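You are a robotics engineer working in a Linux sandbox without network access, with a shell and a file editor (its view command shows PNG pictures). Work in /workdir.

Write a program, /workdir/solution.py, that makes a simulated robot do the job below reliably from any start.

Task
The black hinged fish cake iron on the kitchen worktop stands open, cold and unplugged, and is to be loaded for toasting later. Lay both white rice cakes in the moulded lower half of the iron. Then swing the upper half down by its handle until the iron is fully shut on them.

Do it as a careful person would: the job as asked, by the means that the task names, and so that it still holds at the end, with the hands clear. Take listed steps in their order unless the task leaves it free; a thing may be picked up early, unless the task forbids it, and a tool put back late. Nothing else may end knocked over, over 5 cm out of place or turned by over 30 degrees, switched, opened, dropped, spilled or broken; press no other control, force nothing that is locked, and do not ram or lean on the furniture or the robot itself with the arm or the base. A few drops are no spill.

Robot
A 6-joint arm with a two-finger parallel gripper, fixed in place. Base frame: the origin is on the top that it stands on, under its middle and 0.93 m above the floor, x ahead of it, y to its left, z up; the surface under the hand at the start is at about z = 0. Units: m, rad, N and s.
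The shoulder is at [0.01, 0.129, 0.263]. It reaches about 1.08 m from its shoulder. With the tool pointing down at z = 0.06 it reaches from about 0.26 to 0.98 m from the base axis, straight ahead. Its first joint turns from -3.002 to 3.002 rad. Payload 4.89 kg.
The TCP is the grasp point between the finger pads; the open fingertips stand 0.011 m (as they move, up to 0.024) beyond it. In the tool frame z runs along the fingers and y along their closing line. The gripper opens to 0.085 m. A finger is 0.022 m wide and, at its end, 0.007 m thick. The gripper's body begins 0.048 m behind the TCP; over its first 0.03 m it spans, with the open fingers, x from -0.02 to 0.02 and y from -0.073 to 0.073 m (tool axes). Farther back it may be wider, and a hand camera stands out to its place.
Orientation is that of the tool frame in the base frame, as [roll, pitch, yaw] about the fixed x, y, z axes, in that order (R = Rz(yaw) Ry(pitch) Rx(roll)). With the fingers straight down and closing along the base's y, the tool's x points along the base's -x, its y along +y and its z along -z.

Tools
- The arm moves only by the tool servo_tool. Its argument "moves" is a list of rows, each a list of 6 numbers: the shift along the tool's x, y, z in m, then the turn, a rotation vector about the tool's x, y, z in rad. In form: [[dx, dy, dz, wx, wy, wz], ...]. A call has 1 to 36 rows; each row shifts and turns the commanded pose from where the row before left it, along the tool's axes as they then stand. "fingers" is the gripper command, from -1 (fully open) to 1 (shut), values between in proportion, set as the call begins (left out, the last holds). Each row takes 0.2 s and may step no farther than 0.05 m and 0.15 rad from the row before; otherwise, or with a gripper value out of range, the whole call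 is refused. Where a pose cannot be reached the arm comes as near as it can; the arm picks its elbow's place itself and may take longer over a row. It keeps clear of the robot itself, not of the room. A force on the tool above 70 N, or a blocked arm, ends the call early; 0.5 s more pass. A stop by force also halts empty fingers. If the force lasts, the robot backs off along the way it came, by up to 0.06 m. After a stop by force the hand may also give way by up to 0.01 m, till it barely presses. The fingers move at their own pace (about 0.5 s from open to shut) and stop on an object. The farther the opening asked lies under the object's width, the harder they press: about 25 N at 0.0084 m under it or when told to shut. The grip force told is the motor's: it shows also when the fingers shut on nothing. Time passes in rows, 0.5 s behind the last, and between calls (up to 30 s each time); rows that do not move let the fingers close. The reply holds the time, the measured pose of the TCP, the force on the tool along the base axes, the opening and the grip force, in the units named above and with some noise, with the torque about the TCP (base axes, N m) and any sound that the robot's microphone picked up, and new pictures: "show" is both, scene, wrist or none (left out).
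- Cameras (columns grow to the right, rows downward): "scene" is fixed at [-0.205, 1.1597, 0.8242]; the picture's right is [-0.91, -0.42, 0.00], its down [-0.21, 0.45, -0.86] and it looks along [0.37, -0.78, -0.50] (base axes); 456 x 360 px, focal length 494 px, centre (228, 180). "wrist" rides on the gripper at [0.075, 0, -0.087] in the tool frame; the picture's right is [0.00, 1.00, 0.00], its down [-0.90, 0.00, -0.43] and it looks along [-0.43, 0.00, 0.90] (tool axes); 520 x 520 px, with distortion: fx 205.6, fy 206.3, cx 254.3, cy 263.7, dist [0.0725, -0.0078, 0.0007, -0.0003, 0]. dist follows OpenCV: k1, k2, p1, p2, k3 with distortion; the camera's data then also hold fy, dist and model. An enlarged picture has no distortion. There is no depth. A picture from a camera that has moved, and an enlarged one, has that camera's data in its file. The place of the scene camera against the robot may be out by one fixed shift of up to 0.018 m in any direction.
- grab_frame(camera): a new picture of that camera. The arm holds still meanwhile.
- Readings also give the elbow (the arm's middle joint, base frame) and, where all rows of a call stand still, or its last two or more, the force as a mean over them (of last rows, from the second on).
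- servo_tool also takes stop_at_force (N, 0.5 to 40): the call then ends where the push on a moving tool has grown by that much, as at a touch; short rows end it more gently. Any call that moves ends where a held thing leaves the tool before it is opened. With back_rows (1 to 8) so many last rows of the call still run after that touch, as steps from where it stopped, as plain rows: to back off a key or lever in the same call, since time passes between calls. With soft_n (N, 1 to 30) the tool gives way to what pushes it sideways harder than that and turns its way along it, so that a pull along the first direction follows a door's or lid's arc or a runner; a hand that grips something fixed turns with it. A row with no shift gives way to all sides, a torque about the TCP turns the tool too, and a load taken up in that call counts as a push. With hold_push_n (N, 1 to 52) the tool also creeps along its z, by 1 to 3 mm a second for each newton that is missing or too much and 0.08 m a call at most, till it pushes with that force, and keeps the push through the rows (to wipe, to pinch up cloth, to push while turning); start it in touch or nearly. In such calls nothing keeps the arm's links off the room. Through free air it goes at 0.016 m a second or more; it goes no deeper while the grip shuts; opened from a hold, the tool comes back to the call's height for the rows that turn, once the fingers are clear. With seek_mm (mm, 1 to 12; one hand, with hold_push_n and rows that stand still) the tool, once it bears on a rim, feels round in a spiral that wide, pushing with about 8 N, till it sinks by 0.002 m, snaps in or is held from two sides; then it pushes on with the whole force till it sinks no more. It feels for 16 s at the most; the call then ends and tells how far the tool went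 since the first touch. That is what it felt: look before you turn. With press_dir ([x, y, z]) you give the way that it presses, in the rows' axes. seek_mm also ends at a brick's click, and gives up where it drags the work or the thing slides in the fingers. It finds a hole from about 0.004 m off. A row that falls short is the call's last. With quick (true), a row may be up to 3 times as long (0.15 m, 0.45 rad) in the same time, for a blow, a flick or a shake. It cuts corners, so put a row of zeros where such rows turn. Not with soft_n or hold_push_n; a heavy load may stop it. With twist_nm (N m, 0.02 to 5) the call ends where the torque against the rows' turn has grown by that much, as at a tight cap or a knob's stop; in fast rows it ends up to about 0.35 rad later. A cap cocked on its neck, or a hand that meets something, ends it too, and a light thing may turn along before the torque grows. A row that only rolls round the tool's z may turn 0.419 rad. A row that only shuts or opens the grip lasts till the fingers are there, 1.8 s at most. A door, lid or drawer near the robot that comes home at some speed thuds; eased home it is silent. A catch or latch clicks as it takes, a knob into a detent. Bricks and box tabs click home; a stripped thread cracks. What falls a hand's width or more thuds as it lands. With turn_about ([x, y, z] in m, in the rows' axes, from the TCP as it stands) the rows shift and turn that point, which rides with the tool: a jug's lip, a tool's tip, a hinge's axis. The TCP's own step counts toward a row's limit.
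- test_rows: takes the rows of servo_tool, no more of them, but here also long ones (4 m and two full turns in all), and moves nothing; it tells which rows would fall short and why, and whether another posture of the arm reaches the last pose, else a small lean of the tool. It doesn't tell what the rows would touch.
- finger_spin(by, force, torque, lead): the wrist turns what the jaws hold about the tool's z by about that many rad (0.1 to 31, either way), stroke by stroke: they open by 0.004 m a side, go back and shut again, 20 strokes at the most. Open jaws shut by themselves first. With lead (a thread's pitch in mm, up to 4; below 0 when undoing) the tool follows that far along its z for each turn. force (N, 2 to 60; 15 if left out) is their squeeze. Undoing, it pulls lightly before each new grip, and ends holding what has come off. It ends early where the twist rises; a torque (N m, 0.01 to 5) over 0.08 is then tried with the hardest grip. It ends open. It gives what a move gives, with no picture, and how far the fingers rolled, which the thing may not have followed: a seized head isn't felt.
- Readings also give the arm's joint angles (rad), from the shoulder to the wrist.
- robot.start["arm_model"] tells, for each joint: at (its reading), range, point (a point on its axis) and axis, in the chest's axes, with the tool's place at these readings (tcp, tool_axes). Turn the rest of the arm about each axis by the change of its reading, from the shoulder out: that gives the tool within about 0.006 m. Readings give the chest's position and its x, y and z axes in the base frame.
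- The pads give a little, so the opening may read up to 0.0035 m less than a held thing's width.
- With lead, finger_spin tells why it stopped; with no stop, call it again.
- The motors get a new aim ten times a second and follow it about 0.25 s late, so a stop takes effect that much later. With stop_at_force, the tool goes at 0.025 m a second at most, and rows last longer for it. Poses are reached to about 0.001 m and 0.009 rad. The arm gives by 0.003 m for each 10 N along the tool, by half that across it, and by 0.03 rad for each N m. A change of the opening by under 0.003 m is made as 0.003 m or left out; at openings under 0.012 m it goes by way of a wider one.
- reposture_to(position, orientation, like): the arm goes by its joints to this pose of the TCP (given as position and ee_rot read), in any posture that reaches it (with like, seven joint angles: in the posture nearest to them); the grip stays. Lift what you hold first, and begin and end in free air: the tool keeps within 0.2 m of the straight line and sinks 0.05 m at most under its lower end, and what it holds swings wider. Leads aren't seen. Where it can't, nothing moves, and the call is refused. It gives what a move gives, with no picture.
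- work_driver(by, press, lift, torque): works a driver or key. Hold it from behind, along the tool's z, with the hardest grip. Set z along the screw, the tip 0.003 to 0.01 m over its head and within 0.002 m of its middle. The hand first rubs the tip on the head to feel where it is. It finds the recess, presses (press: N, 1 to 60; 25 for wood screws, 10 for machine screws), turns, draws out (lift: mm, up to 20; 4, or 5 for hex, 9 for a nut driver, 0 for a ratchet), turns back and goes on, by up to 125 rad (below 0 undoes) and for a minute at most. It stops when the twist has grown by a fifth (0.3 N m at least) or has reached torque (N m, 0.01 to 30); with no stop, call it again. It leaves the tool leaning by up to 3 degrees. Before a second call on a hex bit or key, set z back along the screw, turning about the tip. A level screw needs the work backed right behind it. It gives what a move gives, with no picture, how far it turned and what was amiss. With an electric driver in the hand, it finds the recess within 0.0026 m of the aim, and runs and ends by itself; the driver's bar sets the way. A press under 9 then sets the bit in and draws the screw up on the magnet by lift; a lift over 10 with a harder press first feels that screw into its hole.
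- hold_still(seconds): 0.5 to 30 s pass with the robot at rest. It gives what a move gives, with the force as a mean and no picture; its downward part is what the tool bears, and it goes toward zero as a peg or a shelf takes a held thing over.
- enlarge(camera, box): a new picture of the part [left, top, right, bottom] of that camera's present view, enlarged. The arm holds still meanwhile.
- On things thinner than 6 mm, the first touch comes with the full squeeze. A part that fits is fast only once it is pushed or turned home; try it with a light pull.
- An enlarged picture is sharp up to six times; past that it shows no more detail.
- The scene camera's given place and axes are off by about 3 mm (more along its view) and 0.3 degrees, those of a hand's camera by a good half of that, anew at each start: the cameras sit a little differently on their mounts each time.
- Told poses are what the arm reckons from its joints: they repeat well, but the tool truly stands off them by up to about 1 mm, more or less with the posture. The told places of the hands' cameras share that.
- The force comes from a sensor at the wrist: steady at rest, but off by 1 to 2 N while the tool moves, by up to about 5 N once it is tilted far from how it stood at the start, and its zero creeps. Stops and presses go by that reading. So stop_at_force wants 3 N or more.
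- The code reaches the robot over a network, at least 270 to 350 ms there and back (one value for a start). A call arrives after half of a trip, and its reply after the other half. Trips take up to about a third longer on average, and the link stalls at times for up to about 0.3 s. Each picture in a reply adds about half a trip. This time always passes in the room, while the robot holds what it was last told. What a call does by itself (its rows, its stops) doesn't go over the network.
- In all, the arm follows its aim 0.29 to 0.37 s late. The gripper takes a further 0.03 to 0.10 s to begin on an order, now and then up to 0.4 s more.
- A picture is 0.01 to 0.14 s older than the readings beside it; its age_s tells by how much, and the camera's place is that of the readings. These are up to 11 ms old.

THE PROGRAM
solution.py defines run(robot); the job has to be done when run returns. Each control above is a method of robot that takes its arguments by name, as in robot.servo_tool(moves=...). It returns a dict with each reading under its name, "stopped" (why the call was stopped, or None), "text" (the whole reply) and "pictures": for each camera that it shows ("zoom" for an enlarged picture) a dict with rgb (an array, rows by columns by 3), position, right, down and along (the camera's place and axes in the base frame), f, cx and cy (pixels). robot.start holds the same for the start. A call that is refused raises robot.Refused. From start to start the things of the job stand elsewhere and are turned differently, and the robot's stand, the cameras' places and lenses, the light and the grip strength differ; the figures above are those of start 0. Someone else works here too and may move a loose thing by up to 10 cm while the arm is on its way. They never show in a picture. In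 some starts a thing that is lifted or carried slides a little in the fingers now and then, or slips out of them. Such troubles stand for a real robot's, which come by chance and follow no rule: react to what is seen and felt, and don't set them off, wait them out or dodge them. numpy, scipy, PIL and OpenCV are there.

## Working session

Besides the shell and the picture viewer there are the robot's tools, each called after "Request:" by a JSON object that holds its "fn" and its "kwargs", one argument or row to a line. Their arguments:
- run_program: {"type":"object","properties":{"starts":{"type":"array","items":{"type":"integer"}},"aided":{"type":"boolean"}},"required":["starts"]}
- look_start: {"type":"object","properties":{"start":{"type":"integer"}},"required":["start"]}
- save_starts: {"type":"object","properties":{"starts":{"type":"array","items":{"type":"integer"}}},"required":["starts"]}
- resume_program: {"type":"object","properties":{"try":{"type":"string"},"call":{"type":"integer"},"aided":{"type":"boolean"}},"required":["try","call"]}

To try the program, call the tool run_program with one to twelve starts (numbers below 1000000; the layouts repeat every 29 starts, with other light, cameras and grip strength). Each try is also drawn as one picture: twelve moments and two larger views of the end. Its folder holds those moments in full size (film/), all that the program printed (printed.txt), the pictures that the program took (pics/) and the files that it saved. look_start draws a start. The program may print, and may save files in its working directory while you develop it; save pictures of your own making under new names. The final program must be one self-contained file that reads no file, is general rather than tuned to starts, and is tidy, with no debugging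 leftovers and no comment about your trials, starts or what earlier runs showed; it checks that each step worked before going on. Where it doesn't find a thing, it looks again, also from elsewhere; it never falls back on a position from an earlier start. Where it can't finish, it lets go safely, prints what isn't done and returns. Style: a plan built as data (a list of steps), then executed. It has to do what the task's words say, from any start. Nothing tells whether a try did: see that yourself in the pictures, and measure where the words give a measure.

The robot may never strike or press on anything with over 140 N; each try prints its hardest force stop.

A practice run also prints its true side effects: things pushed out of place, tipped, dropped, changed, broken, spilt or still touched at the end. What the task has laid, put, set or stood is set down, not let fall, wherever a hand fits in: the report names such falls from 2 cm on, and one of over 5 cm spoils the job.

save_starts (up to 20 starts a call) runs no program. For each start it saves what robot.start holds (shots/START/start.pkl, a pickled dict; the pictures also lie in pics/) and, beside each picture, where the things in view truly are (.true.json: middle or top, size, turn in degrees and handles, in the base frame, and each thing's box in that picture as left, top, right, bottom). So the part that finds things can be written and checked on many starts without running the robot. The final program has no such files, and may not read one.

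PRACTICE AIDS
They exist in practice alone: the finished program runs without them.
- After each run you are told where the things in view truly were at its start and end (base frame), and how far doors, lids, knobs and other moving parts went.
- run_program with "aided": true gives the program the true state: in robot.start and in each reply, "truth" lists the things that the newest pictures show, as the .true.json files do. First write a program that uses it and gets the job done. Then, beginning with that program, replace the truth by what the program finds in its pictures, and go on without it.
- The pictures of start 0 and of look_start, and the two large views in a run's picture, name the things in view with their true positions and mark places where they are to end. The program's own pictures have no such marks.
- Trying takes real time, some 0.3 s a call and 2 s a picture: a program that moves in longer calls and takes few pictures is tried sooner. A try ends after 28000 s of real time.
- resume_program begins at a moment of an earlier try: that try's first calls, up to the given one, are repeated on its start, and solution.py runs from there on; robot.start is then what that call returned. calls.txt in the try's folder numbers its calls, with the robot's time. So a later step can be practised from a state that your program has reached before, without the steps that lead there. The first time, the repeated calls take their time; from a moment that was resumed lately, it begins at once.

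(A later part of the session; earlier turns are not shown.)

```bash
cd /workdir; ls; ls parts runs; cat parts/a_head.py parts/b_arm.py parts/z_dev.py
```

```text
dev.py
kin.py
lib0.py
mont.py
my
parts
pics
runs
shots
solution.py
start0
summ.py
t1.py
t2.py
t3.py
t4.py
t5.py
t6.py
t7.py
viz.py
parts:
a_head.py
b_arm.py
c_see.py
d_plan.py
exp1.py
exp2.py
z_dev.py

runs:
003_start0
004_start0
005_start0
006_start0
007_start16
"""Lay two rice cakes in the open fish cake iron, then shut it by its handle.

Poses are 4 x 4 matrices in the base frame. The iron's own frame lies on the
worktop under the middle of the mould: x to the iron's front, y along its hinge.
A cake's frame has x along its length, y along its width, z through it.
"""
import itertools
from collections import namedtuple

import cv2
import numpy as np
from scipy import ndimage
from scipy.spatial.transform import Rotation

X, Y, Z = np.eye(3)

# Shapes and sizes of the things (m).
CAKE_HALF = np.array([0.030, 0.020, 0.008])
CAKE_ROUNDING = 0.003
MOULD_FLOOR = 0.038
MOULD_HALF = 0.070
FISH_X = 0.034                                # the two fish lie this far before and behind the middle
MARKS = np.array([[0.1085, -0.0710, 0.041],    # red lamp
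                  [0.1085, -0.0560, 0.041],    # green lamp
                  [0.1075, 0.0600, 0.045]])    # label on the button
HINGE = np.array([-0.095, 0.0, 0.070])
HANDLE = np.array([0.218, 0.0, 0.012])        # the bar's middle, in the lid's frame
HANDLE_HALF_SPAN = 0.045
HANDLE_RADIUS = 0.007
FULL_OPENING = 0.085


class Trouble(Exception):
    """A step did not work out this time."""


# ---------------------------------------------------------------- geometry

def pose(position=(0, 0, 0), axes=np.eye(3)):
    result = np.eye(4)
    result[:3, :3], result[:3, 3] = axes, position
    return result


def turn(axis, angle):
    return Rotation.from_rotvec(np.asarray(axis) * angle).as_matrix()


def turn_vector(axes):
    return Rotation.from_matrix(axes).as_rotvec()


def unit(v):
    return v / np.linalg.norm(v, axis=-1, keepdims=True)


def carry(frame, points):
    """Points given in a frame, in the frame's parent."""
    return np.asarray(points) @ frame[:3, :3].T + frame[:3, 3]


def local(frame, points):
    return (np.asarray(points) - frame[:3, 3]) @ frame[:3, :3]


def shifted(frame, shift):
    return pose(frame[:3, 3] + shift, frame[:3, :3])


def gap(a, b):
    """Distance and angle between two poses."""
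    return (np.linalg.norm(a[:3, 3] - b[:3, 3]),
            np.linalg.norm(turn_vector(a[:3, :3].T @ b[:3, :3])))


def line(a, b, step, angle_step=0.12):
    """Poses on the straight way from a (left out) to b."""
    distance, angle = gap(a, b)
    count = max(1, int(np.ceil(max(distance / step, angle / angle_step))))
    spin = turn_vector(a[:3, :3].T @ b[:3, :3])
    return [pose(a[:3, 3] + t * (b[:3, 3] - a[:3, 3]), a[:3, :3] @ turn(spin, t))
            for t in np.arange(1, count + 1) / count]


class Box(namedtuple("Box", "frame half rounding", defaults=(0.0,))):
    @classmethod
    def spanning(cls, frame, x, y, z, rounding=0.0):
        low, high = np.array([x, y, z], float).T
        return cls(frame @ pose((low + high) / 2), (high - low) / 2, rounding)

    def distance(self, points):
        beyond = np.abs(local(self.frame, points)) - self.half
        return np.linalg.norm(np.maximum(beyond, 0), axis=-1) + np.minimum(beyond.max(-1), 0)


def cake_box(cake):
    return Box(cake, CAKE_HALF, CAKE_ROUNDING)


def lid_frame(iron, angle):
    return iron @ pose(HINGE, turn(Y, -angle))


def iron_solids(iron, angle):
    """Boxes that enclose the iron, with its lid at this angle."""
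    lid, inner, outer = lid_frame(iron, angle), MOULD_HALF, 0.090
    return [
        Box.spanning(iron, (-0.105, 0.125), (-0.1, 0.1), (0, MOULD_FLOOR)),
        Box.spanning(iron, (outer, 0.125), (-0.1, 0.1), (0, 0.046)),
        Box.spanning(iron, (inner, outer), (-outer, outer), (0, 0.066)),
        Box.spanning(iron, (-0.105, -inner), (-outer, outer), (0, 0.070)),
        Box.spanning(iron, (-outer, outer), (inner, outer), (0, 0.066)),
        Box.spanning(iron, (-outer, outer), (-outer, -inner), (0, 0.066)),
        Box.spanning(lid, (0.0, 0.188), (-0.1, 0.1), (-0.004, 0.030)),
        Box.spanning(lid, (0.188, 0.226), (-0.052, 0.052), (0.005, 0.019)),
    ]


# ---------------------------------------------------------------- the robot

def tip_reach(opening):
    """How far the fingertips stand beyond the TCP; they swing on links."""
    return np.sqrt(0.0575 ** 2 - (opening / 2 - 0.0057) ** 2) - 0.033


def finger_command(opening):
    return float(np.clip(1 - 2 * opening / FULL_OPENING, -1, 1))


def hand_balls(opening):
    """The gripper and its camera as rows of (x, y, z, radius) in the tool frame."""
    tip, half = tip_reach(opening), opening / 2
    finger = [(x, half + 0.004, tip - back, 0.004)
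              for x in (-0.008, 0, 0.008) for back in (0.004, 0.011, 0.018)]
    finger += [(x, half + out, tip - back, radius) for x in (-0.006, 0.006)
               for out, back, radius in ((0.006, 0.026, 0.007), (0.010, 0.036, 0.009),
                                         (0.022, 0.050, 0.010))]
    finger += [(x, y, z, 0.012) for x in (-0.008, 0.008)
               for y, z in ((0.047 + half / 3, -0.060), (0.050 + half / 5, -0.080),
                            (0.015 + half / 2, -0.050))]
    body = [(0, 0, -0.075, 0.028), (0, 0, -0.105, 0.044), (0, 0, -0.145, 0.046),
            (0.050, 0, -0.120, 0.022), (0.080, 0, -0.098, 0.032)]
    return np.array(finger + [(x, -y, z, r) for x, y, z, r in finger] + body)


class Kinematics:
    def __init__(self, start):
        model = start["arm_model"]
        chest = pose(start["chest position"], np.transpose(start["chest axes"]))
        self.used = [i for i, axis in enumerate(model["axis"]) if np.any(axis)]
        self.zero = np.array(model["at"])[self.used]
        self.low, self.high = np.array(model["range"])[self.used].T
        self.points = carry(chest, np.array(model["point"])[self.used])
        self.axes = unit(np.array(model["axis"])[self.used]) @ chest[:3, :3].T
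        tool_axes = Rotation.from_matrix(np.transpose(model["tool_axes"])).as_matrix()
        self.tool = chest @ pose(model["tcp"], tool_axes)

    def forward(self, joints):
        """The tool's pose, and a point and the direction of each joint's axis."""
        spins = Rotation.from_rotvec(self.axes * (joints - self.zero)[:, None]).as_matrix()
        frame, points, axes = np.eye(4), [], []
        for point, axis, spin in zip(self.points, self.axes, spins):
            points.append(carry(frame, point))
            axes.append(frame[:3, :3] @ axis)
            frame = frame @ pose(point - spin @ point, spin)
        return frame @ self.tool, np.array(points), np.array(axes)

    def inverse(self, target, joints):
        """Joint angles for a tool pose, in the posture of the given ones; or None."""
        joints = np.array(joints)
        for _ in range(40):
            tool, points, axes = self.forward(joints)
            error = np.r_[target[:3, 3] - tool[:3, 3],
                          turn_vector(target[:3, :3] @ tool[:3, :3].T)]
            if np.abs(error).max() < 1e-4:
                joints[-1] = (joints[-1] + np.pi) % (2 * np.pi) - np.pi
                inside = (joints > self.low + 0.05) & (joints < self.high - 0.05)
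                return joints if inside.all() else None
            jacobian = np.c_[np.cross(axes, tool[:3, 3] - points), axes].T
            step = np.linalg.lstsq(jacobian, error, rcond=1e-4)[0]
            joints += step / max(1, np.abs(step[:-1]).max() / 0.3)
        return None

    def link_balls(self, joints):
        """The forearm and the wrist as rows of (x, y, z, radius)."""
        tool, points, axes = self.forward(joints)
        elbow, first, second = points[2:5]
        centre = second + axes[4] * ((tool[:3, 3] - second) @ axes[4])
        links = [(elbow, first, 0.066, 14), (first, second, 0.056, 6), (second, centre, 0.056, 5),
                 (centre, centre + 0.07 * tool[:3, 2], 0.052, 4)]
        return np.vstack([np.linspace([*a, radius], [*b, radius], count)
                          for a, b, radius, count in links])


class Arm:
    """Moves the robot through lists of tool poses and keeps its latest readings."""

    def __init__(self, robot):
        self.robot = robot
        self.kinematics = Kinematics(robot.start)
        self.reading = robot.start
        self.aim = self.tool

    @property
    def tool(self):
        axes = Rotation.from_euler("xyz", self.reading["ee_rot"]).as_matrix()
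        return pose(self.reading["position"], axes)

    @property
    def joints(self):
        return np.array(self.reading["joint angles"])[self.kinematics.used]

    @property
    def opening(self):
        return self.reading["width"]

    @property
    def squeeze(self):
        return self.reading["grip_force"]

    def rows(self, poses):
        steps = [np.linalg.inv(a) @ b for a, b in zip([self.aim] + poses, poses)]
        return [np.r_[s[:3, 3], turn_vector(s[:3, :3])].tolist() for s in steps]

    def can_follow(self, poses):
        sparse = poses[::-int(np.ceil(len(poses) / 36))][::-1]
        return "fall short" not in self.robot.test_rows(moves=self.rows(sparse))["text"]

    def follow(self, poses, **options):
        """Go through the poses; False if a touch, a loss or a limit ended the move early."""
        poses = line(self.aim, poses[0], 0.048, 0.14) + poses[1:]
        for first in range(0, len(poses), 36):
            part = poses[first:first + 36]
            self.reading = self.robot.servo_tool(moves=self.rows(part), **options)
            distance, angle = gap(self.tool, part[-1])
            log("follow", len(part), options, np.round([distance, angle], 4), self.reading["text"])
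            on_aim = not self.reading["stopped"] and distance < 0.0025 and angle < 0.02
            self.aim = part[-1] if on_aim else self.tool
            if self.reading["stopped"] or distance > 0.01 or angle > 0.06:
                return False
        return True

    def straight(self, target, step=0.02, **options):
        return self.follow(line(self.aim, target, step), **options)

    def set_fingers(self, opening):
        self.reading = self.robot.servo_tool(moves=[[0.0] * 6] * 3,
                                             fingers=finger_command(opening))
        log("fingers", opening, self.reading["text"])

    def view(self, camera="wrist"):
        picture = self.robot.grab_frame(camera=camera)["pictures"][camera]
        return View(picture, self.body())

    def body(self):
        """The hand and the forearm as balls, where they now are."""
        hand = hand_balls(self.opening)
        hand[:, :3] = carry(self.tool, hand[:, :3])
        return np.vstack([hand, self.kinematics.link_balls(self.joints)])


def log(*items):
    import re
    text = " ".join(str(i) for i in items)
    text = " | ".join(l for l in text.split("\n") if not l.startswith(("chest", "elbow", "joints allow", "ee_rot")))
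    with open("log.txt", "a") as f:
        f.write(text + "\n")
```

```bash
cd /workdir; cat parts/c_see.py
```

```text
# ---------------------------------------------------------------- seeing

class View:
    """One picture with its camera. What the robot's own body hides reads as NaN."""

    def __init__(self, picture, body):
        self.eye = np.asarray(picture["position"], float)
        self.axes = np.array([picture[name] for name in ("right", "down", "along")], float)
        self.focal = np.array([picture["f"], picture.get("fy", picture["f"])])
        self.middle = np.array([picture["cx"], picture["cy"]]) - 0.5
        self.distortion = picture.get("dist", np.zeros(5))
        self.rgb = cv2.GaussianBlur(np.asarray(picture["rgb"], np.float32), (0, 0), 0.7)
        self.light = np.sqrt(self.rgb.mean(2) + 4)
        self.light /= np.percentile(self.light, 99)
        self.light[self.covered_by(body)] = np.nan

    def covered_by(self, balls):
        rows, columns = self.light.shape
        pixels = np.mgrid[:columns:2, :rows:2].T.astype(float) + 0.5
        flat = cv2.undistortPoints(((pixels - self.middle) / self.focal).reshape(-1, 1, 2),
                                   np.eye(3), np.asarray(self.distortion, float))
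        rays = unit(np.c_[flat[:, 0], np.ones(len(flat))]) @ self.axes
        covered = np.zeros(len(rays), bool)
        for centre, radius in zip(balls[:, :3] - self.eye, balls[:, 3] + 0.002):
            if centre @ centre > radius ** 2:
                covered |= rays @ centre > np.sqrt(centre @ centre - radius ** 2)
        return covered.reshape(pixels.shape[:2]).repeat(2, 0).repeat(2, 1)[:rows, :columns]

    def pixel_size(self, point):
        return max((point - self.eye) @ self.axes[2], 0.05) / self.focal[0]

    def pixels(self, points):
        x, y, z = np.moveaxis((points - self.eye) @ self.axes.T, -1, 0)
        z = np.where((z > 0.005) & (np.hypot(x, y) < 2.4 * z), z, np.nan)
        x, y = x / z, y / z
        k1, k2, p1, p2, k3 = self.distortion
        r2 = x * x + y * y
        gain = 1 + r2 * (k1 + r2 * (k2 + r2 * k3))
        bent = np.stack([x * gain + 2 * p1 * x * y + p2 * (r2 + 2 * x * x),
                         y * gain + 2 * p2 * x * y + p1 * (r2 + 2 * y * y)], -1)
        return self.middle + self.focal * bent

    def sample(self, points, image=None):
        """The picture's values (by default its lightness, white being 1) at points in space."""
        columns, rows = np.moveaxis(np.nan_to_num(self.pixels(points), nan=-9), -1, 0)
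        return ndimage.map_coordinates(self.light if image is None else image, [rows, columns],
                                       order=1, cval=np.nan)

    def blocked(self, points, solids):
        """Which points lie behind or in one of the boxes."""
        hidden = np.zeros(len(points), bool)
        for box in solids:
            eye = local(box.frame, self.eye)
            ray = local(box.frame, points) - eye + 1e-9
            planes = np.array([(-box.half - eye) / ray, (box.half - eye) / ray])
            enters, leaves = planes.min(0).max(1), planes.max(0).min(1)
            hidden |= (enters < leaves) & (enters < 0.99) & (leaves > 0)
        return hidden


class Grid:
    """A square raster over the worktop."""

    def __init__(self, middle, half, cell):
        self.cell = cell
        steps = np.arange(-half, half, cell)
        self.corner = np.asarray(middle[:2]) - half
        self.xy = np.stack(np.meshgrid(middle[0] + steps, middle[1] + steps, indexing="ij"), -1)

    def points(self, height):
        return np.dstack([self.xy, np.full(self.xy.shape[:2], height)])

    def lookup(self, image, points):
        return ndimage.map_coordinates(image, ((points[:, :2] - self.corner) / self.cell).T,
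                                       order=1, mode="nearest")

    def around(self, image, offsets):
        """For each offset (m), the image as read that far from every cell."""
        steps = np.round(np.asarray(offsets)[:, :2] / self.cell).astype(int)
        pad, size = np.abs(steps).max(), len(image)
        padded = np.pad(image, pad, constant_values=np.nan)
        return np.array([padded[pad + i:pad + i + size, pad + j:pad + j + size] for i, j in steps])

    def peaks(self, score, apart, count):
        """Cells of the highest local maxima."""
        score = np.nan_to_num(score, nan=-np.inf)
        top = np.isfinite(score) & (score == ndimage.maximum_filter(score, int(apart / self.cell) * 2 + 1))
        return sorted(map(tuple, np.argwhere(top)), key=lambda cell: -score[cell])[:count]


def known_mean(values, axis=0, share=0.5):
    """The mean of what is not NaN; NaN where less than that share is known."""
    known = np.isfinite(values).sum(axis)
    mean = np.nansum(values, axis) / np.maximum(known, 1)
    return np.where(known >= share * values.shape[axis], mean, np.nan)


def silhouette(box, eye, spacing):
    """Points on the outline of a rounded box as seen from a place, and their outward normals."""
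    inner, seen_from = box.half - box.rounding, local(box.frame, eye)
    points, normals = [np.zeros((0, 3))], [np.zeros((0, 3))]
    for k, (a, b) in itertools.product(range(3), itertools.product((-1, 1), repeat=2)):
        i, j = (k + 1) % 3, (k + 2) % 3
        if (a * seen_from[i] > inner[i]) == (b * seen_from[j] > inner[j]):
            continue
        count = int(round(2 * inner[k] / spacing))
        edge = np.zeros((count, 3))
        edge[:, i], edge[:, j] = a * inner[i], b * inner[j]
        edge[:, k] = inner[k] * ((2 * np.arange(count) + 1) / max(count, 1) - 1)
        normal = unit(np.cross(np.eye(3)[k], edge - seen_from))
        normal *= np.sign((normal * edge).sum(1))[:, None]
        points.append(edge + box.rounding * normal)
        normals.append(normal)
    return carry(box.frame, np.vstack(points)), np.vstack(normals) @ box.frame[:3, :3].T


def find_edges(view, points, normals, reach, pixel, sign):
    """Offsets along the normals to the best edge, and its contrast; sign +1: lighter outside."""
    count = int(3 * reach / pixel) + 5
    offsets = np.arange(-count, count + 1) * pixel / 3
    light = view.sample(points[:, None] + offsets[:, None] * normals[:, None])
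    rise = sign * (light[:, 8:] - light[:, :-8])
    offsets = offsets[4:-4]
    best = np.nan_to_num(rise * (1 - 0.3 * (offsets / offsets[-1]) ** 2)).argmax(1)
    rows = np.arange(len(points))
    contrast = rise[rows, best] / np.fmax(light[rows, best], light[rows, best + 8])
    return offsets[best], np.where(np.isfinite(light).all(1), contrast, np.nan)


Fit = namedtuple("Fit", "frame support seen")


def fit_outline(views, frame, outline, sign, freedom, reaches):
    """Move a frame until outline(frame, view) lies on edges in all the views.

    The columns of freedom are the motions allowed (shift, turn), each of a likely size.
    The fit's support is the share of the outline in view that has an edge on it.
    """
    moved = np.zeros(freedom.shape[1])
    for reach in reaches:
        found = []
        for view in views:
            points, normals = outline(frame, view)
            slopes = np.c_[normals, np.cross(points - frame[:3, 3], normals)] @ freedom
            pixel = view.pixel_size(frame[:3, 3])
            edges = find_edges(view, points, normals, max(reach, 2.5 * pixel), pixel, sign)
            found.append(np.column_stack([*edges, np.full(len(points), pixel), slopes]))
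        found = np.vstack(found)
        whole, found = len(found), found[np.isfinite(found[:, 1])]
        if len(found) < 8:
            return Fit(frame, 0.0, 0.0)
        (offsets, contrast, pixel), slopes = found[:, :3].T, found[:, 3:]
        step = np.zeros_like(moved)
        for _ in range(4):
            miss = (offsets - slopes @ step) / (0.3 * reach)
            weights = np.clip(contrast / 0.15, 0, 1) / (1 + miss ** 2) / (0.6 * reach) ** 2
            step = np.linalg.solve(slopes.T * weights @ slopes + np.eye(len(step)),
                                   slopes.T * weights @ offsets - moved)
        moved += step
        shift, spin = np.split(freedom @ step, 2)
        frame = pose(frame[:3, 3] + shift, turn(spin, 1) @ frame[:3, :3])
    on_edge = np.clip(contrast / 0.08, 0, 1) * (np.abs(offsets - slopes @ step) < 0.0006 + 0.6 * pixel)
    return Fit(frame, on_edge.mean(), len(found) / whole)


def dark_slabs(views, count):
    """Poses at which something like the iron's base lies: dark, with lighter worktop on three sides."""
    grid = Grid((0, 0), 1.1, 0.008)
    along_side, across = np.linspace(-0.07, 0.11, 7), np.linspace(-0.08, 0.08, 6)
    sides = [(np.array([(x, y * 0.084, 0) for x in along_side]), y * 0.03 * Y) for y in (-1, 1)]
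    sides.append((np.array([(0.109, y, 0) for y in across]), 0.03 * X))
    mould = np.array(list(itertools.product(np.linspace(-0.06, 0.06, 4), repeat=2)))
    yaws = np.radians(np.arange(0, 360, 5))
    scores = np.zeros((len(yaws), *grid.xy.shape[:2]), np.float32)
    for view in views:
        low, slab, high = (view.sample(grid.points(z)).astype(np.float32) for z in (0, 0.025, 0.05))
        outside = np.maximum(low, high)
        for score, yaw in zip(scores, yaws):
            spin = turn(Z, yaw).T
            dark = known_mean(grid.around(slab, mould @ spin[:2]))
            score += np.nan_to_num(np.clip(0.5 - dark, -0.5, 0.15)) * 2
            for inner, out in sides:
                rise = (grid.around(outside, (inner + out) @ spin)
                        - np.fmax(grid.around(slab, inner @ spin), dark))
                score += np.nan_to_num(known_mean(np.clip(rise, -0.1, 0.25)))
    best = np.where(np.linalg.norm(grid.xy, axis=-1) > 0.25, scores.max(0), np.nan)
    return [pose((*grid.xy[cell], 0), turn(Z, yaws[scores[:, cell[0], cell[1]].argmax()]))
            for cell in grid.peaks(best, 0.06, count)]


def blobs(view, grid, height, image, count):
    """The strongest small spots of an image on a level plane: places and strengths."""
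    values = view.sample(grid.points(height), image)
    known = np.isfinite(values) & np.isfinite(view.sample(grid.points(height)))

    def blurred(size):
        weight = ndimage.gaussian_filter(known.astype(float), size / grid.cell)
        return ndimage.gaussian_filter(np.where(known, values, 0), size / grid.cell) / (weight + 1e-9)

    strength = np.where(known, blurred(0.003) - blurred(0.008), 0)
    found = []
    for i, j in grid.peaks(strength, 0.008, count):
        patch = np.s_[max(i - 10, 0):i + 11, max(j - 10, 0):j + 11]
        weight = np.maximum(strength[patch] - 0.5 * strength[i, j], 0) + 1e-12
        found.append((np.tensordot(weight, grid.xy[patch], 2) / weight.sum(), strength[i, j]))
    return found


def iron_by_marks(view, near):
    """The iron's pose from its red lamp, green lamp and white label; None if they don't show."""
    grid = Grid(near, 0.19, 0.001)
    red, green = view.rgb[..., 0], view.rgb[..., 1]
    redness = (red - green) / (red + green + 20)
    candidates = [[blob for blob in blobs(view, grid, mark[2], image, count) if blob[1] > least]
                  for mark, image, count, least in
                  zip(MARKS, (redness, -redness, view.light), (15, 15, 60), (0.015, 0.015, 0.04))]
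    model = MARKS[:, :2] - MARKS[:, :2].mean(0)
    best, best_strength = None, 0
    for at_red, at_green in itertools.product(*candidates[:2]):
        if np.linalg.norm(at_red[0] - at_green[0]) > 0.02:
            continue
        for at_label in candidates[2]:
            places, strengths = zip(at_red, at_green, at_label)
            centred = places - np.mean(places, 0)
            yaw = np.angle(np.vdot(model @ (1, 1j), centred @ (1, 1j)))
            spin = turn(Z, yaw)
            miss = np.linalg.norm(model @ spin[:2, :2].T - centred, axis=1).max()
            if miss < 0.003 and np.prod(strengths) > best_strength:
                origin = np.r_[np.mean(places, 0) - spin[:2, :2] @ MARKS[:, :2].mean(0), 0]
                if np.linalg.norm(origin[:2] - near[:2]) < 0.07:
                    best, best_strength = pose(origin, spin), np.prod(strengths)
                    log("marks", np.round(strengths, 3), np.round(miss, 4), origin, np.degrees(yaw), local(IRON0, np.c_[places, MARKS[:, 2]]).round(4).tolist())
    return best


def lid_angle_in(views, iron):
    """The lid's angle at which its outline and handle lie best on edges, and how well they do."""
    angles, scores = np.radians(np.arange(-4, 112, 0.5)), []
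    for angle in angles:
        lid = lid_frame(iron, angle)
        shell = Box.spanning(lid, (0.008, 0.184), (-0.095, 0.095), (0.0, 0.022), 0.008)
        bar = Box(lid @ pose(HANDLE), HANDLE_RADIUS + np.array([0, 0.034, 0]) + 1e-4, HANDLE_RADIUS)
        parts = []
        for box, others in ((shell, []), (bar, [shell])):
            contrasts = []
            for view in views:
                points, normals = silhouette(box, view.eye, 0.006)
                inner, outer = (view.sample(points + side * 0.002 * normals) for side in (-1, 1))
                keep = (local(lid, points)[:, 0] > 0.04) & ~view.blocked(points, others)
                contrasts.append((np.abs(np.log(outer / inner)))[keep])
            contrasts = np.clip(np.concatenate(contrasts) / 0.15, 0, 1)
            parts.append(np.nan_to_num(contrasts, nan=0.25).mean() if len(contrasts) else 0.25)
        scores.append(np.mean(parts))
    scores = ndimage.gaussian_filter1d(np.array(scores), 1.0)
    return angles[scores.argmax()], scores.max()


def cake_seeds(views, middle, half, count):
    """Places where something of a cake's size is lighter than what is around it."""
    grid = Grid(middle, half, 0.004)
    angles = np.linspace(0, 2 * np.pi, 16, endpoint=False)
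    ring = np.c_[np.cos(angles), np.sin(angles)]
    heights, scores = (0.012, 0.03, 0.05, 0.07), []
    for height in heights:
        responses = []
        for view in views:
            light = view.sample(grid.points(height))
            core = grid.around(light, np.vstack([0.009 * ring[::2], [(0, 0)]])).min(0)
            rise = np.clip(core - grid.around(light, 0.044 * ring), -0.05, 0.25)
            responses.append(known_mean(rise) * np.clip(core, 0, 0.9) ** 2)
        scores.append(np.nansum(responses, 0))
    best = ndimage.gaussian_filter(np.max(scores, 0), 1.0)
    return [np.r_[grid.xy[cell], heights[np.argmax([score[cell] for score in scores])]]
            for cell in grid.peaks(best, 0.016, count) if best[cell] > 0.02]


def cake_outline(solids):
    def outline(cake, view):
        points, normals = silhouette(cake_box(cake), view.eye, 0.005)
        keep = ~view.blocked(points, solids)
        return points[keep], normals[keep]
    return outline


def is_white(views, cake):
    """Whether a cake at this pose would be evenly light and colourless."""
    spots = carry(cake, np.array(list(itertools.product((-1, 0, 1), (-1, 0, 1), (0,)))) * CAKE_HALF * 0.5)
    lights, tints = [], []
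    for view in views:
        light = view.sample(spots)
        if np.isfinite(light).sum() >= 5:
            colour = [np.nanmean(view.sample(spots, view.rgb[..., k])) for k in range(3)]
            lights.append(np.nanpercentile(light, 25))
            tints.append(1 - min(colour) / max(colour))
    return bool(lights) and np.median(lights) > 0.72 and np.median(tints) < 0.3


def fit_cake(views, guess, solids, flat):
    """Fit a cake's pose. A flat fit keeps the guess's height and tilt."""
    freedom = np.diag([0.02, 0.02, 0.01, 0.15, 0.15, 0.5])[:, [0, 1, 5] if flat else slice(None)]
    return fit_outline(views, guess, cake_outline(solids), -1, freedom,
                       (0.012, 0.009, 0.006, 0.004, 0.003, 0.003))


def resting_height(iron, position):
    """The height of the middle of a cake that lies flat at this place."""
    in_mould = np.abs(local(iron, position)[:2]).max() < MOULD_HALF
    return CAKE_HALF[2] + (MOULD_FLOOR if in_mould else 0)


def cake_at(views, seed, iron, solids):
    """The best fit near a seed: lying flat if that explains the views, else in any attitude."""
    def quality(fit):
        return fit.support * min(1, 0.4 + fit.seen)

    spins = [turn(Z, yaw) for yaw in np.radians(np.arange(0, 180, 30))]
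    level = np.r_[seed[:2], resting_height(iron, seed)]
    best = max((fit_cake(views, pose(level, spin), solids, True) for spin in spins), key=quality)
    if best.support < 0.9 and len(views) > 1:
        attitudes = [turn(axis, np.radians(angle)) for axis, angle in
                     ((X, 0), (X, 90), (X, 40), (X, -40), (Y, 30), (Y, -30), (Y, 90))]
        free = max((fit_cake(views, pose(seed, spin @ attitude), solids, False)
                    for spin in spins for attitude in attitudes), key=quality)
        free = max(free, fit_cake(views, free.frame, solids, False), key=quality)
        if quality(free) > quality(best) + 0.1:
            best = free
    return best._replace(support=quality(best))


def find_cakes(views, iron, lid_angle, middle, half, count=2):
    """Poses of up to count cakes within a square of the worktop, the surest first."""
    solids = [box._replace(half=box.half - 0.002) for box in iron_solids(iron, lid_angle)]
    fits = []
    for seed in cake_seeds(views, middle, half, count + 5):
        if sum(fit.support > 0.85 for fit in fits) >= count:
            break
        if any(cake_box(fit.frame).distance(seed) < 0.003 for fit in fits):
            continue
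        fit = cake_at(views, seed, iron, solids)
        log("cake fit", np.round(local(iron, seed), 3), np.round(local(iron, fit.frame[:3, 3]), 4), np.round(fit[1:], 2), is_white(views, fit.frame))
        if fit.support > 0.6 and is_white(views, fit.frame):
            fits.append(fit)
    cakes = []
    for fit in sorted(fits, key=lambda fit: -fit.support):
        if all(cake_box(cake).distance(fit.frame[:3, 3]) > 0.005 for cake in cakes):
            cakes.append(fit.frame)
    return cakes[:count]


class Clutter:
    """Dark things on the worktop other than the iron: thick ones count as tall, thin as cords."""

    TALL, CORD = 0.19, 0.007

    def __init__(self, views, iron):
        self.grid = grid = Grid(iron[:3, 3], 0.6, 0.002)
        floor = grid.points(0.002)
        inside = local(iron, floor)
        off_iron = Box.spanning(np.eye(4), (-0.16, 0.125), (-0.1, 0.1), (-1, 1)).distance(inside)
        beside = (off_iron > 0.02) & (off_iron < 0.08) & (np.abs(inside[..., 0]) < 0.08)
        lights = np.array([view.sample(floor) for view in views])
        lights /= np.array([np.nanmedian(light[beside]) for light in lights])[:, None, None]
        dark = (np.fmax.reduce(lights) < 0.68) & (off_iron > 0.008)
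        disc = cv2.getStructuringElement(cv2.MORPH_ELLIPSE, (9, 9))
        thick = cv2.morphologyEx(dark.astype(np.uint8), cv2.MORPH_OPEN, disc) > 0
        self.layers = [(grid.cell * ndimage.distance_transform_edt(~mask), height)
                       for mask, height in ((thick, self.TALL), (dark, self.CORD)) if mask.any()]

    def distance(self, points):
        return np.min([np.hypot(self.grid.lookup(beside, points), np.maximum(points[:, 2] - top, 0))
                       for beside, top in self.layers] + [np.ones(len(points))], axis=0)
```

```bash
cd /workdir; cat parts/d_plan.py; cat dev.py; cat parts/exp1.py
```

```text
# ---------------------------------------------------------------- planning

SQUEEZE = 0.010           # how far under a cake's size the fingers are first sent
GRIP_ROOM = 0.017         # opening beyond a cake's size on the way in ...
RELEASE_ROOM = 0.008      # ... and on the way out
TIP_GAP = 0.002           # fingertips over what a cake lies on
LEAST_MARGIN = 0.3

Grip = namedtuple("Grip", "tool size")
Transfer = namedtuple("Transfer", "cake grip bed place score")


class Room:
    """What is known of the surroundings, and how well an arm posture clears them."""

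    BACK = -0.20          # nothing behind the raised lid is known, so it counts as a wall

    def __init__(self, kinematics):
        self.kinematics = kinematics
        self.iron = None
        self.lid_angle = None
        self.cakes = []
        self.clutter = None

    def distance(self, points, without=None):
        """From points to the nearest thing that stands up from the worktop or the mould."""
        base, *solids = iron_solids(self.iron, self.lid_angle)
        solids += [cake_box(cake) for cake in self.cakes if cake is not without]
        inside = local(self.iron, points)
        over_mould = np.abs(inside[:, :2]).max(1) < MOULD_HALF
        distances = [solid.distance(points) for solid in solids]
        distances += [np.where(over_mould, 1.0, base.distance(points)), inside[:, 0] - self.BACK]
        if self.clutter is not None:
            distances.append(self.clutter.distance(points))
        return np.min(distances, axis=0)

    def margin(self, joints, opening, without=None, load=None):
        """The tightest clearance as a share of the one wished for; load is a held cake."""
        tool = self.kinematics.forward(joints)[0]
        hand, links = hand_balls(opening), self.kinematics.link_balls(joints)
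        if load is not None:
            spots = np.array(list(itertools.product((-1, 0, 1), repeat=3))) * (CAKE_HALF - 0.003)
            hand = np.vstack([hand, np.c_[carry(load, spots), np.full(len(spots), 0.003)]])
        centres = np.vstack([carry(tool, hand[:, :3]), links[:, :3]])
        radii = np.r_[hand[:, 3], links[:, 3]]
        wished = np.r_[np.where(hand[:, 3] < 0.008, 0.008, 0.014), np.full(len(links), 0.016)]
        clear = self.distance(centres, without) - radii
        clear = np.where(radii < 0.008, clear, np.minimum(clear, centres[:, 2] - radii))
        return (clear / wished).min()

    def margin_at(self, tool, seed, opening, **ignoring):
        joints = self.kinematics.inverse(tool, seed)
        return -np.inf if joints is None else self.margin(joints, opening, **ignoring)


def joint_path(kinematics, corners):
    """Tool poses, one row apart, and their joint angles along straight lines of the joints."""
    dense = np.vstack([np.linspace(a, b, int(np.abs(b - a).max() / 0.01) + 2)[1:]
                       for a, b in zip(corners, corners[1:])])
    path = [(kinematics.forward(corners[0])[0], corners[0])]
    for joints in dense[:-1]:
        tool = kinematics.forward(joints)[0]
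        distance, angle = gap(path[-1][0], tool)
        if distance > 0.022 or angle > 0.1:
            path.append((tool, joints))
    return path[1:] + [(kinematics.forward(dense[-1])[0], dense[-1])]


def plan_route(arm, room, target, opening, **ignoring):
    """A clear way to a tool pose, direct or by way of higher places; None if there is none."""
    kinematics, here = arm.kinematics, arm.joints
    goal = kinematics.inverse(target, here)
    if goal is None or room.margin(goal, opening, **ignoring) < LEAST_MARGIN:
        return None
    ends = [room.margin(joints, opening, **ignoring) for joints in (here, goal)]
    needed = min(1.0, *ends) - 0.15
    for up, out in ((0, 0), (0.03, 0), (0.06, 0.03), (0.10, 0.06), (0, 0.1), (0.16, 0.1)):
        shift = up * Z + out * room.iron[:3, 0]
        detour = [kinematics.inverse(shifted(tool, shift), joints)
                  for tool, joints in ((arm.aim, here), (target, goal)) if shift.any()]
        if any(joints is None for joints in detour):
            continue
        path = joint_path(kinematics, [here, *detour, goal])
        poses = [tool for tool, _ in path[:-1]] + [target]
        if (all(room.margin(joints, opening, **ignoring) >= needed for _, joints in path)
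                and arm.can_follow(poses)):
            return poses
    return None


def grips(cake):
    """Ways to pinch a cake by two opposite edges, the tool leaning about its closing line."""
    half_height = np.abs(cake[2, :3]) @ CAKE_HALF
    for axis, sign in itertools.product((0, 1), (1, -1)):
        across, size = sign * cake[:3, axis], 2 * CAKE_HALF[axis]
        if abs(across[2]) > 0.6:
            continue
        steepest = unit(across * across[2] - Z)
        for lean in np.radians(np.arange(-56, 57, 8)):
            along = turn(across, lean) @ steepest
            axes = np.c_[np.cross(across, along), across, along]
            depth = half_height - TIP_GAP - 0.011 * abs(axes[2, 0]) - size / 2 * abs(across[2])
            beyond_middle = min(depth / -along[2], 0.008)
            position = cake[:3, 3] + along * (beyond_middle - tip_reach(size - SQUEEZE))
            yield Grip(pose(position, axes), size)


def beds(iron):
    """Places for a cake in the mould, each with a penalty for lying off its fish."""
    for side, x, askew in itertools.product((-1, 1), (FISH_X, 0.027), (0, -25, 25, -50, 50, 90)):
        axes = turn(Z, np.radians(90 + askew))
        yield (iron @ pose((side * x, 0, MOULD_FLOOR + CAKE_HALF[2]), axes),
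               20 * (FISH_X - x) + 0.9 * np.sqrt(abs(askew) / 90))


CAKE_FLIPS = [pose(axes=np.diag(signs)) for signs in
              ((1, 1, 1), (-1, -1, 1), (1, -1, -1), (-1, 1, -1))]


def lean_of(tool):
    return np.arccos(np.clip(-tool[2, 2], -1, 1))


def transfers(room, seed, cake):
    """Every clear way to move a cake into the mould, with a score for each."""
    for grip in grips(cake):
        at_pick = min(room.margin_at(shifted(grip.tool, up * Z), seed, grip.size + GRIP_ROOM,
                                     without=cake) for up in (0, 0.06))
        if at_pick < LEAST_MARGIN:
            continue
        load = np.linalg.inv(grip.tool) @ cake
        for (bed, penalty), flip in itertools.product(beds(room.iron), CAKE_FLIPS):
            place = bed @ flip @ np.linalg.inv(load)
            lean = max(lean_of(place), lean_of(grip.tool))
            if lean > np.radians(60) or place[:3, 2] @ room.iron[:3, 0] > 0.05:
                continue
            at_place = room.margin_at(place, seed, grip.size + RELEASE_ROOM, without=cake, load=load)
            if at_place >= LEAST_MARGIN:
                score = (0.5 * min(at_pick, 1.2) + 0.5 * min(at_place, 1.2)
                         + 2 * min(at_pick, at_place, 1.0) - 1.5 * lean ** 2 - penalty)
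                yield Transfer(cake, grip, bed, place, score)


def handle_grip(iron, lid_angle, skew):
    """The tool astride the handle's bar. It keeps a slant, so the bar turns between the pads."""
    slant = np.radians(35) + 0.15 * lid_angle
    along = -(np.cos(slant) * X + np.sin(slant) * Z)
    axes = np.c_[Y, np.cross(along, Y), along] @ turn(Y, skew)
    bar = carry(lid_frame(np.eye(4), lid_angle), HANDLE)
    return iron @ pose(bar, axes) @ pose((0, 0, -0.009))


def viewpoints(iron, spot, height):
    """Tool poses from which the hand's camera looks down on a spot, the best first."""
    for higher, (lean, yaw) in itertools.product(
            (0, 0.05, -0.04), ((0, 0), (15, 0), (0, 30), (0, -30), (25, 0), (15, 45), (15, -45))):
        heading = iron[:3, :3] @ turn(Z, np.radians(yaw))
        axes = heading @ turn(Y, np.radians(lean)) @ turn(X, np.pi)
        yield pose(np.r_[spot[:2], height + higher], axes)

import pickle,json,time,glob,os,sys,warnings
exec(''.join(open('/workdir/parts/'+f).read() for f in('a_head.py','b_arm.py','c_see.py','d_plan.py')))
np.set_printoptions(precision=4,suppress=True,linewidth=200)
VERB=[False]
def log(*a):
    if VERB[0]: print(*a)
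IRON=pose((0.2475, 0.29, 0), turn(Z, np.radians(135)))
class R0:
    def __init__(s,i): s.start=pickle.load(open(f'/workdir/shots/{i}/start.pkl','rb'))
def start_views(i):
    a=Arm(R0(i));return [View(a.reading['pictures'][c],a.body()) for c in('wrist','scene')]
def err(T,ref=IRON):
    d=np.linalg.inv(ref)@T;return np.r_[d[:2,3]*1000,np.degrees(np.arctan2(d[1,0],d[0,0]))].round(1)
def true_cakes(i):
    T={str(t['centre']):t for c in('scene','wrist') for t in json.load(open(f'/workdir/shots/{i}/pics/000_{c}.true.json'))['things'] if t['name']=='rice cake'}
    return [pose(t['centre'],turn(Z,np.radians(t['yaw']))) for t in T.values()]
def show(view,pts=(),sc=1,box=None):
    im=(255*(view.rgb[:,:,::-1]/255)**0.6).astype(np.uint8);im[np.isnan(view.light)]//=2;im[np.isnan(view.light),0]=140
    im=cv2.resize(im,None,fx=sc,fy=sc,interpolation=cv2.INTER_CUBIC)
    for P,col in pts:
        for u in view.pixels(P):
            if np.isfinite(u).all(): cv2.circle(im,tuple(int(round((v+.5)*sc-.5)) for v in u),1,col,-1)
    if box: im=im[box[1]*sc:box[3]*sc,box[0]*sc:box[2]*sc]
    return im
IRON0=IRON
def loadpic(path):
    d={k:(np.array(v) if isinstance(v,list) else v) for k,v in json.load(open(path+'.json')).items()};d['rgb']=cv2.imread(path+'.png')[:,:,::-1];return d
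def wrist_body(pic,w=0.085):
    R=np.array([pic['right'],pic['down'],pic['along']]).T@np.array([[0,1,0],[-.9,0,-.435],[-.435,0,.9]])
    T=pose(pic['position']-R@np.array([.075,0,-.087]),R);h=hand_balls(w);h[:,:3]=carry(T,h[:,:3]);return h

def run(robot):
    arm = Arm(robot); K = arm.kinematics
    iron = pose((0.2475, 0.29, 0), turn(Z, np.radians(135)))
    def transit(T, **kw):
        q0 = arm.joints; q1 = K.inverse(T, q0)
        n = int(np.abs(q1 - q0).max() / 0.05) + 2
        ps = [K.forward(q0 + (q1 - q0) * t)[0] for t in np.arange(1, n) / n] + [T]
        log("can", arm.can_follow(ps), q1)
        return arm.follow(ps, **kw)
    DOWN = turn(X, np.pi)
    def hand(p, psi):   # closing in the swing plane
        z = -(np.cos(psi) * X + np.sin(psi) * Z); x = Y
        return iron @ pose(p, np.c_[x, np.cross(z, x), z])
    transit(iron @ pose((0.08, -0.15, 0.25), DOWN))
    # cake at 0.332,0.457 yaw 180: length grasp
    T = pose((0.332, 0.457, 0.0191 + 0.002), turn(Z, np.radians(90)) @ DOWN)
    transit(shifted(T, 0.1 * Z), fingers=finger_command(0.08))
    arm.straight(shifted(T, 0.03 * Z), show="wrist")
    arm.straight(T, stop_at_force=6)
    arm.set_fingers(0.05)
    arm.straight(shifted(T, 0.11 * Z), show="wrist")
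    P = iron @ pose((-0.032, 0, 0.038 + 0.0211), DOWN)
    transit(shifted(P, 0.07 * Z), show="wrist")
    arm.straight(shifted(P, 0.015 * Z))
    arm.straight(shifted(P, -0.004 * Z), step=0.002, stop_at_force=4)
    arm.set_fingers(0.07)
    arm.straight(shifted(P, 0.1 * Z), show="wrist")
    def bar(th): return carry(lid_frame(np.eye(4), th), HANDLE)
    th0 = np.radians(100); psi0 = np.radians(58); psi1 = np.radians(35)
    G = hand(bar(th0), psi0) @ pose((0, 0, -0.008))
    transit(iron @ pose((0.08, -0.06, 0.25), DOWN))
    transit(G @ pose((0, 0, -0.07)), fingers=finger_command(0.036), show="both")
    robot.enlarge(camera="scene", box=[130, 100, 290, 300])
    arm.straight(G, stop_at_force=6, show="wrist")
    robot.enlarge(camera="scene", box=[130, 100, 290, 300])
    arm.set_fingers(0.0)
    def at(th): return hand(bar(th), psi1 + (psi0 - psi1) * th / th0) @ pose((0, 0, -0.008))
    for a, b in ((100, 80), (80, 60), (60, 40), (40, 20), (20, 6)):
        ps = [at(t) for t in np.radians(np.linspace(a, b, 8)[1:])]
        arm.follow(ps + [ps[-1]] * 2, show="wrist")
    arm.follow([at(t) for t in np.radians(np.linspace(6, -4, 15)[1:])], stop_at_force=8, show="wrist")
    robot.enlarge(camera="scene", box=[130, 180, 330, 340])
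    arm.set_fingers(0.03)
    arm.straight(arm.tool @ pose((0, 0, -0.08)))
    transit(iron @ pose((0.08, -0.15, 0.25), DOWN), show="wrist", fingers=-1)
    robot.enlarge(camera="scene", box=[130, 180, 330, 340])
    transit(iron @ pose((0.06, 0.0, 0.22), DOWN), show="wrist")
    robot.enlarge(camera="wrist", box=[100, 20, 410, 330])
```

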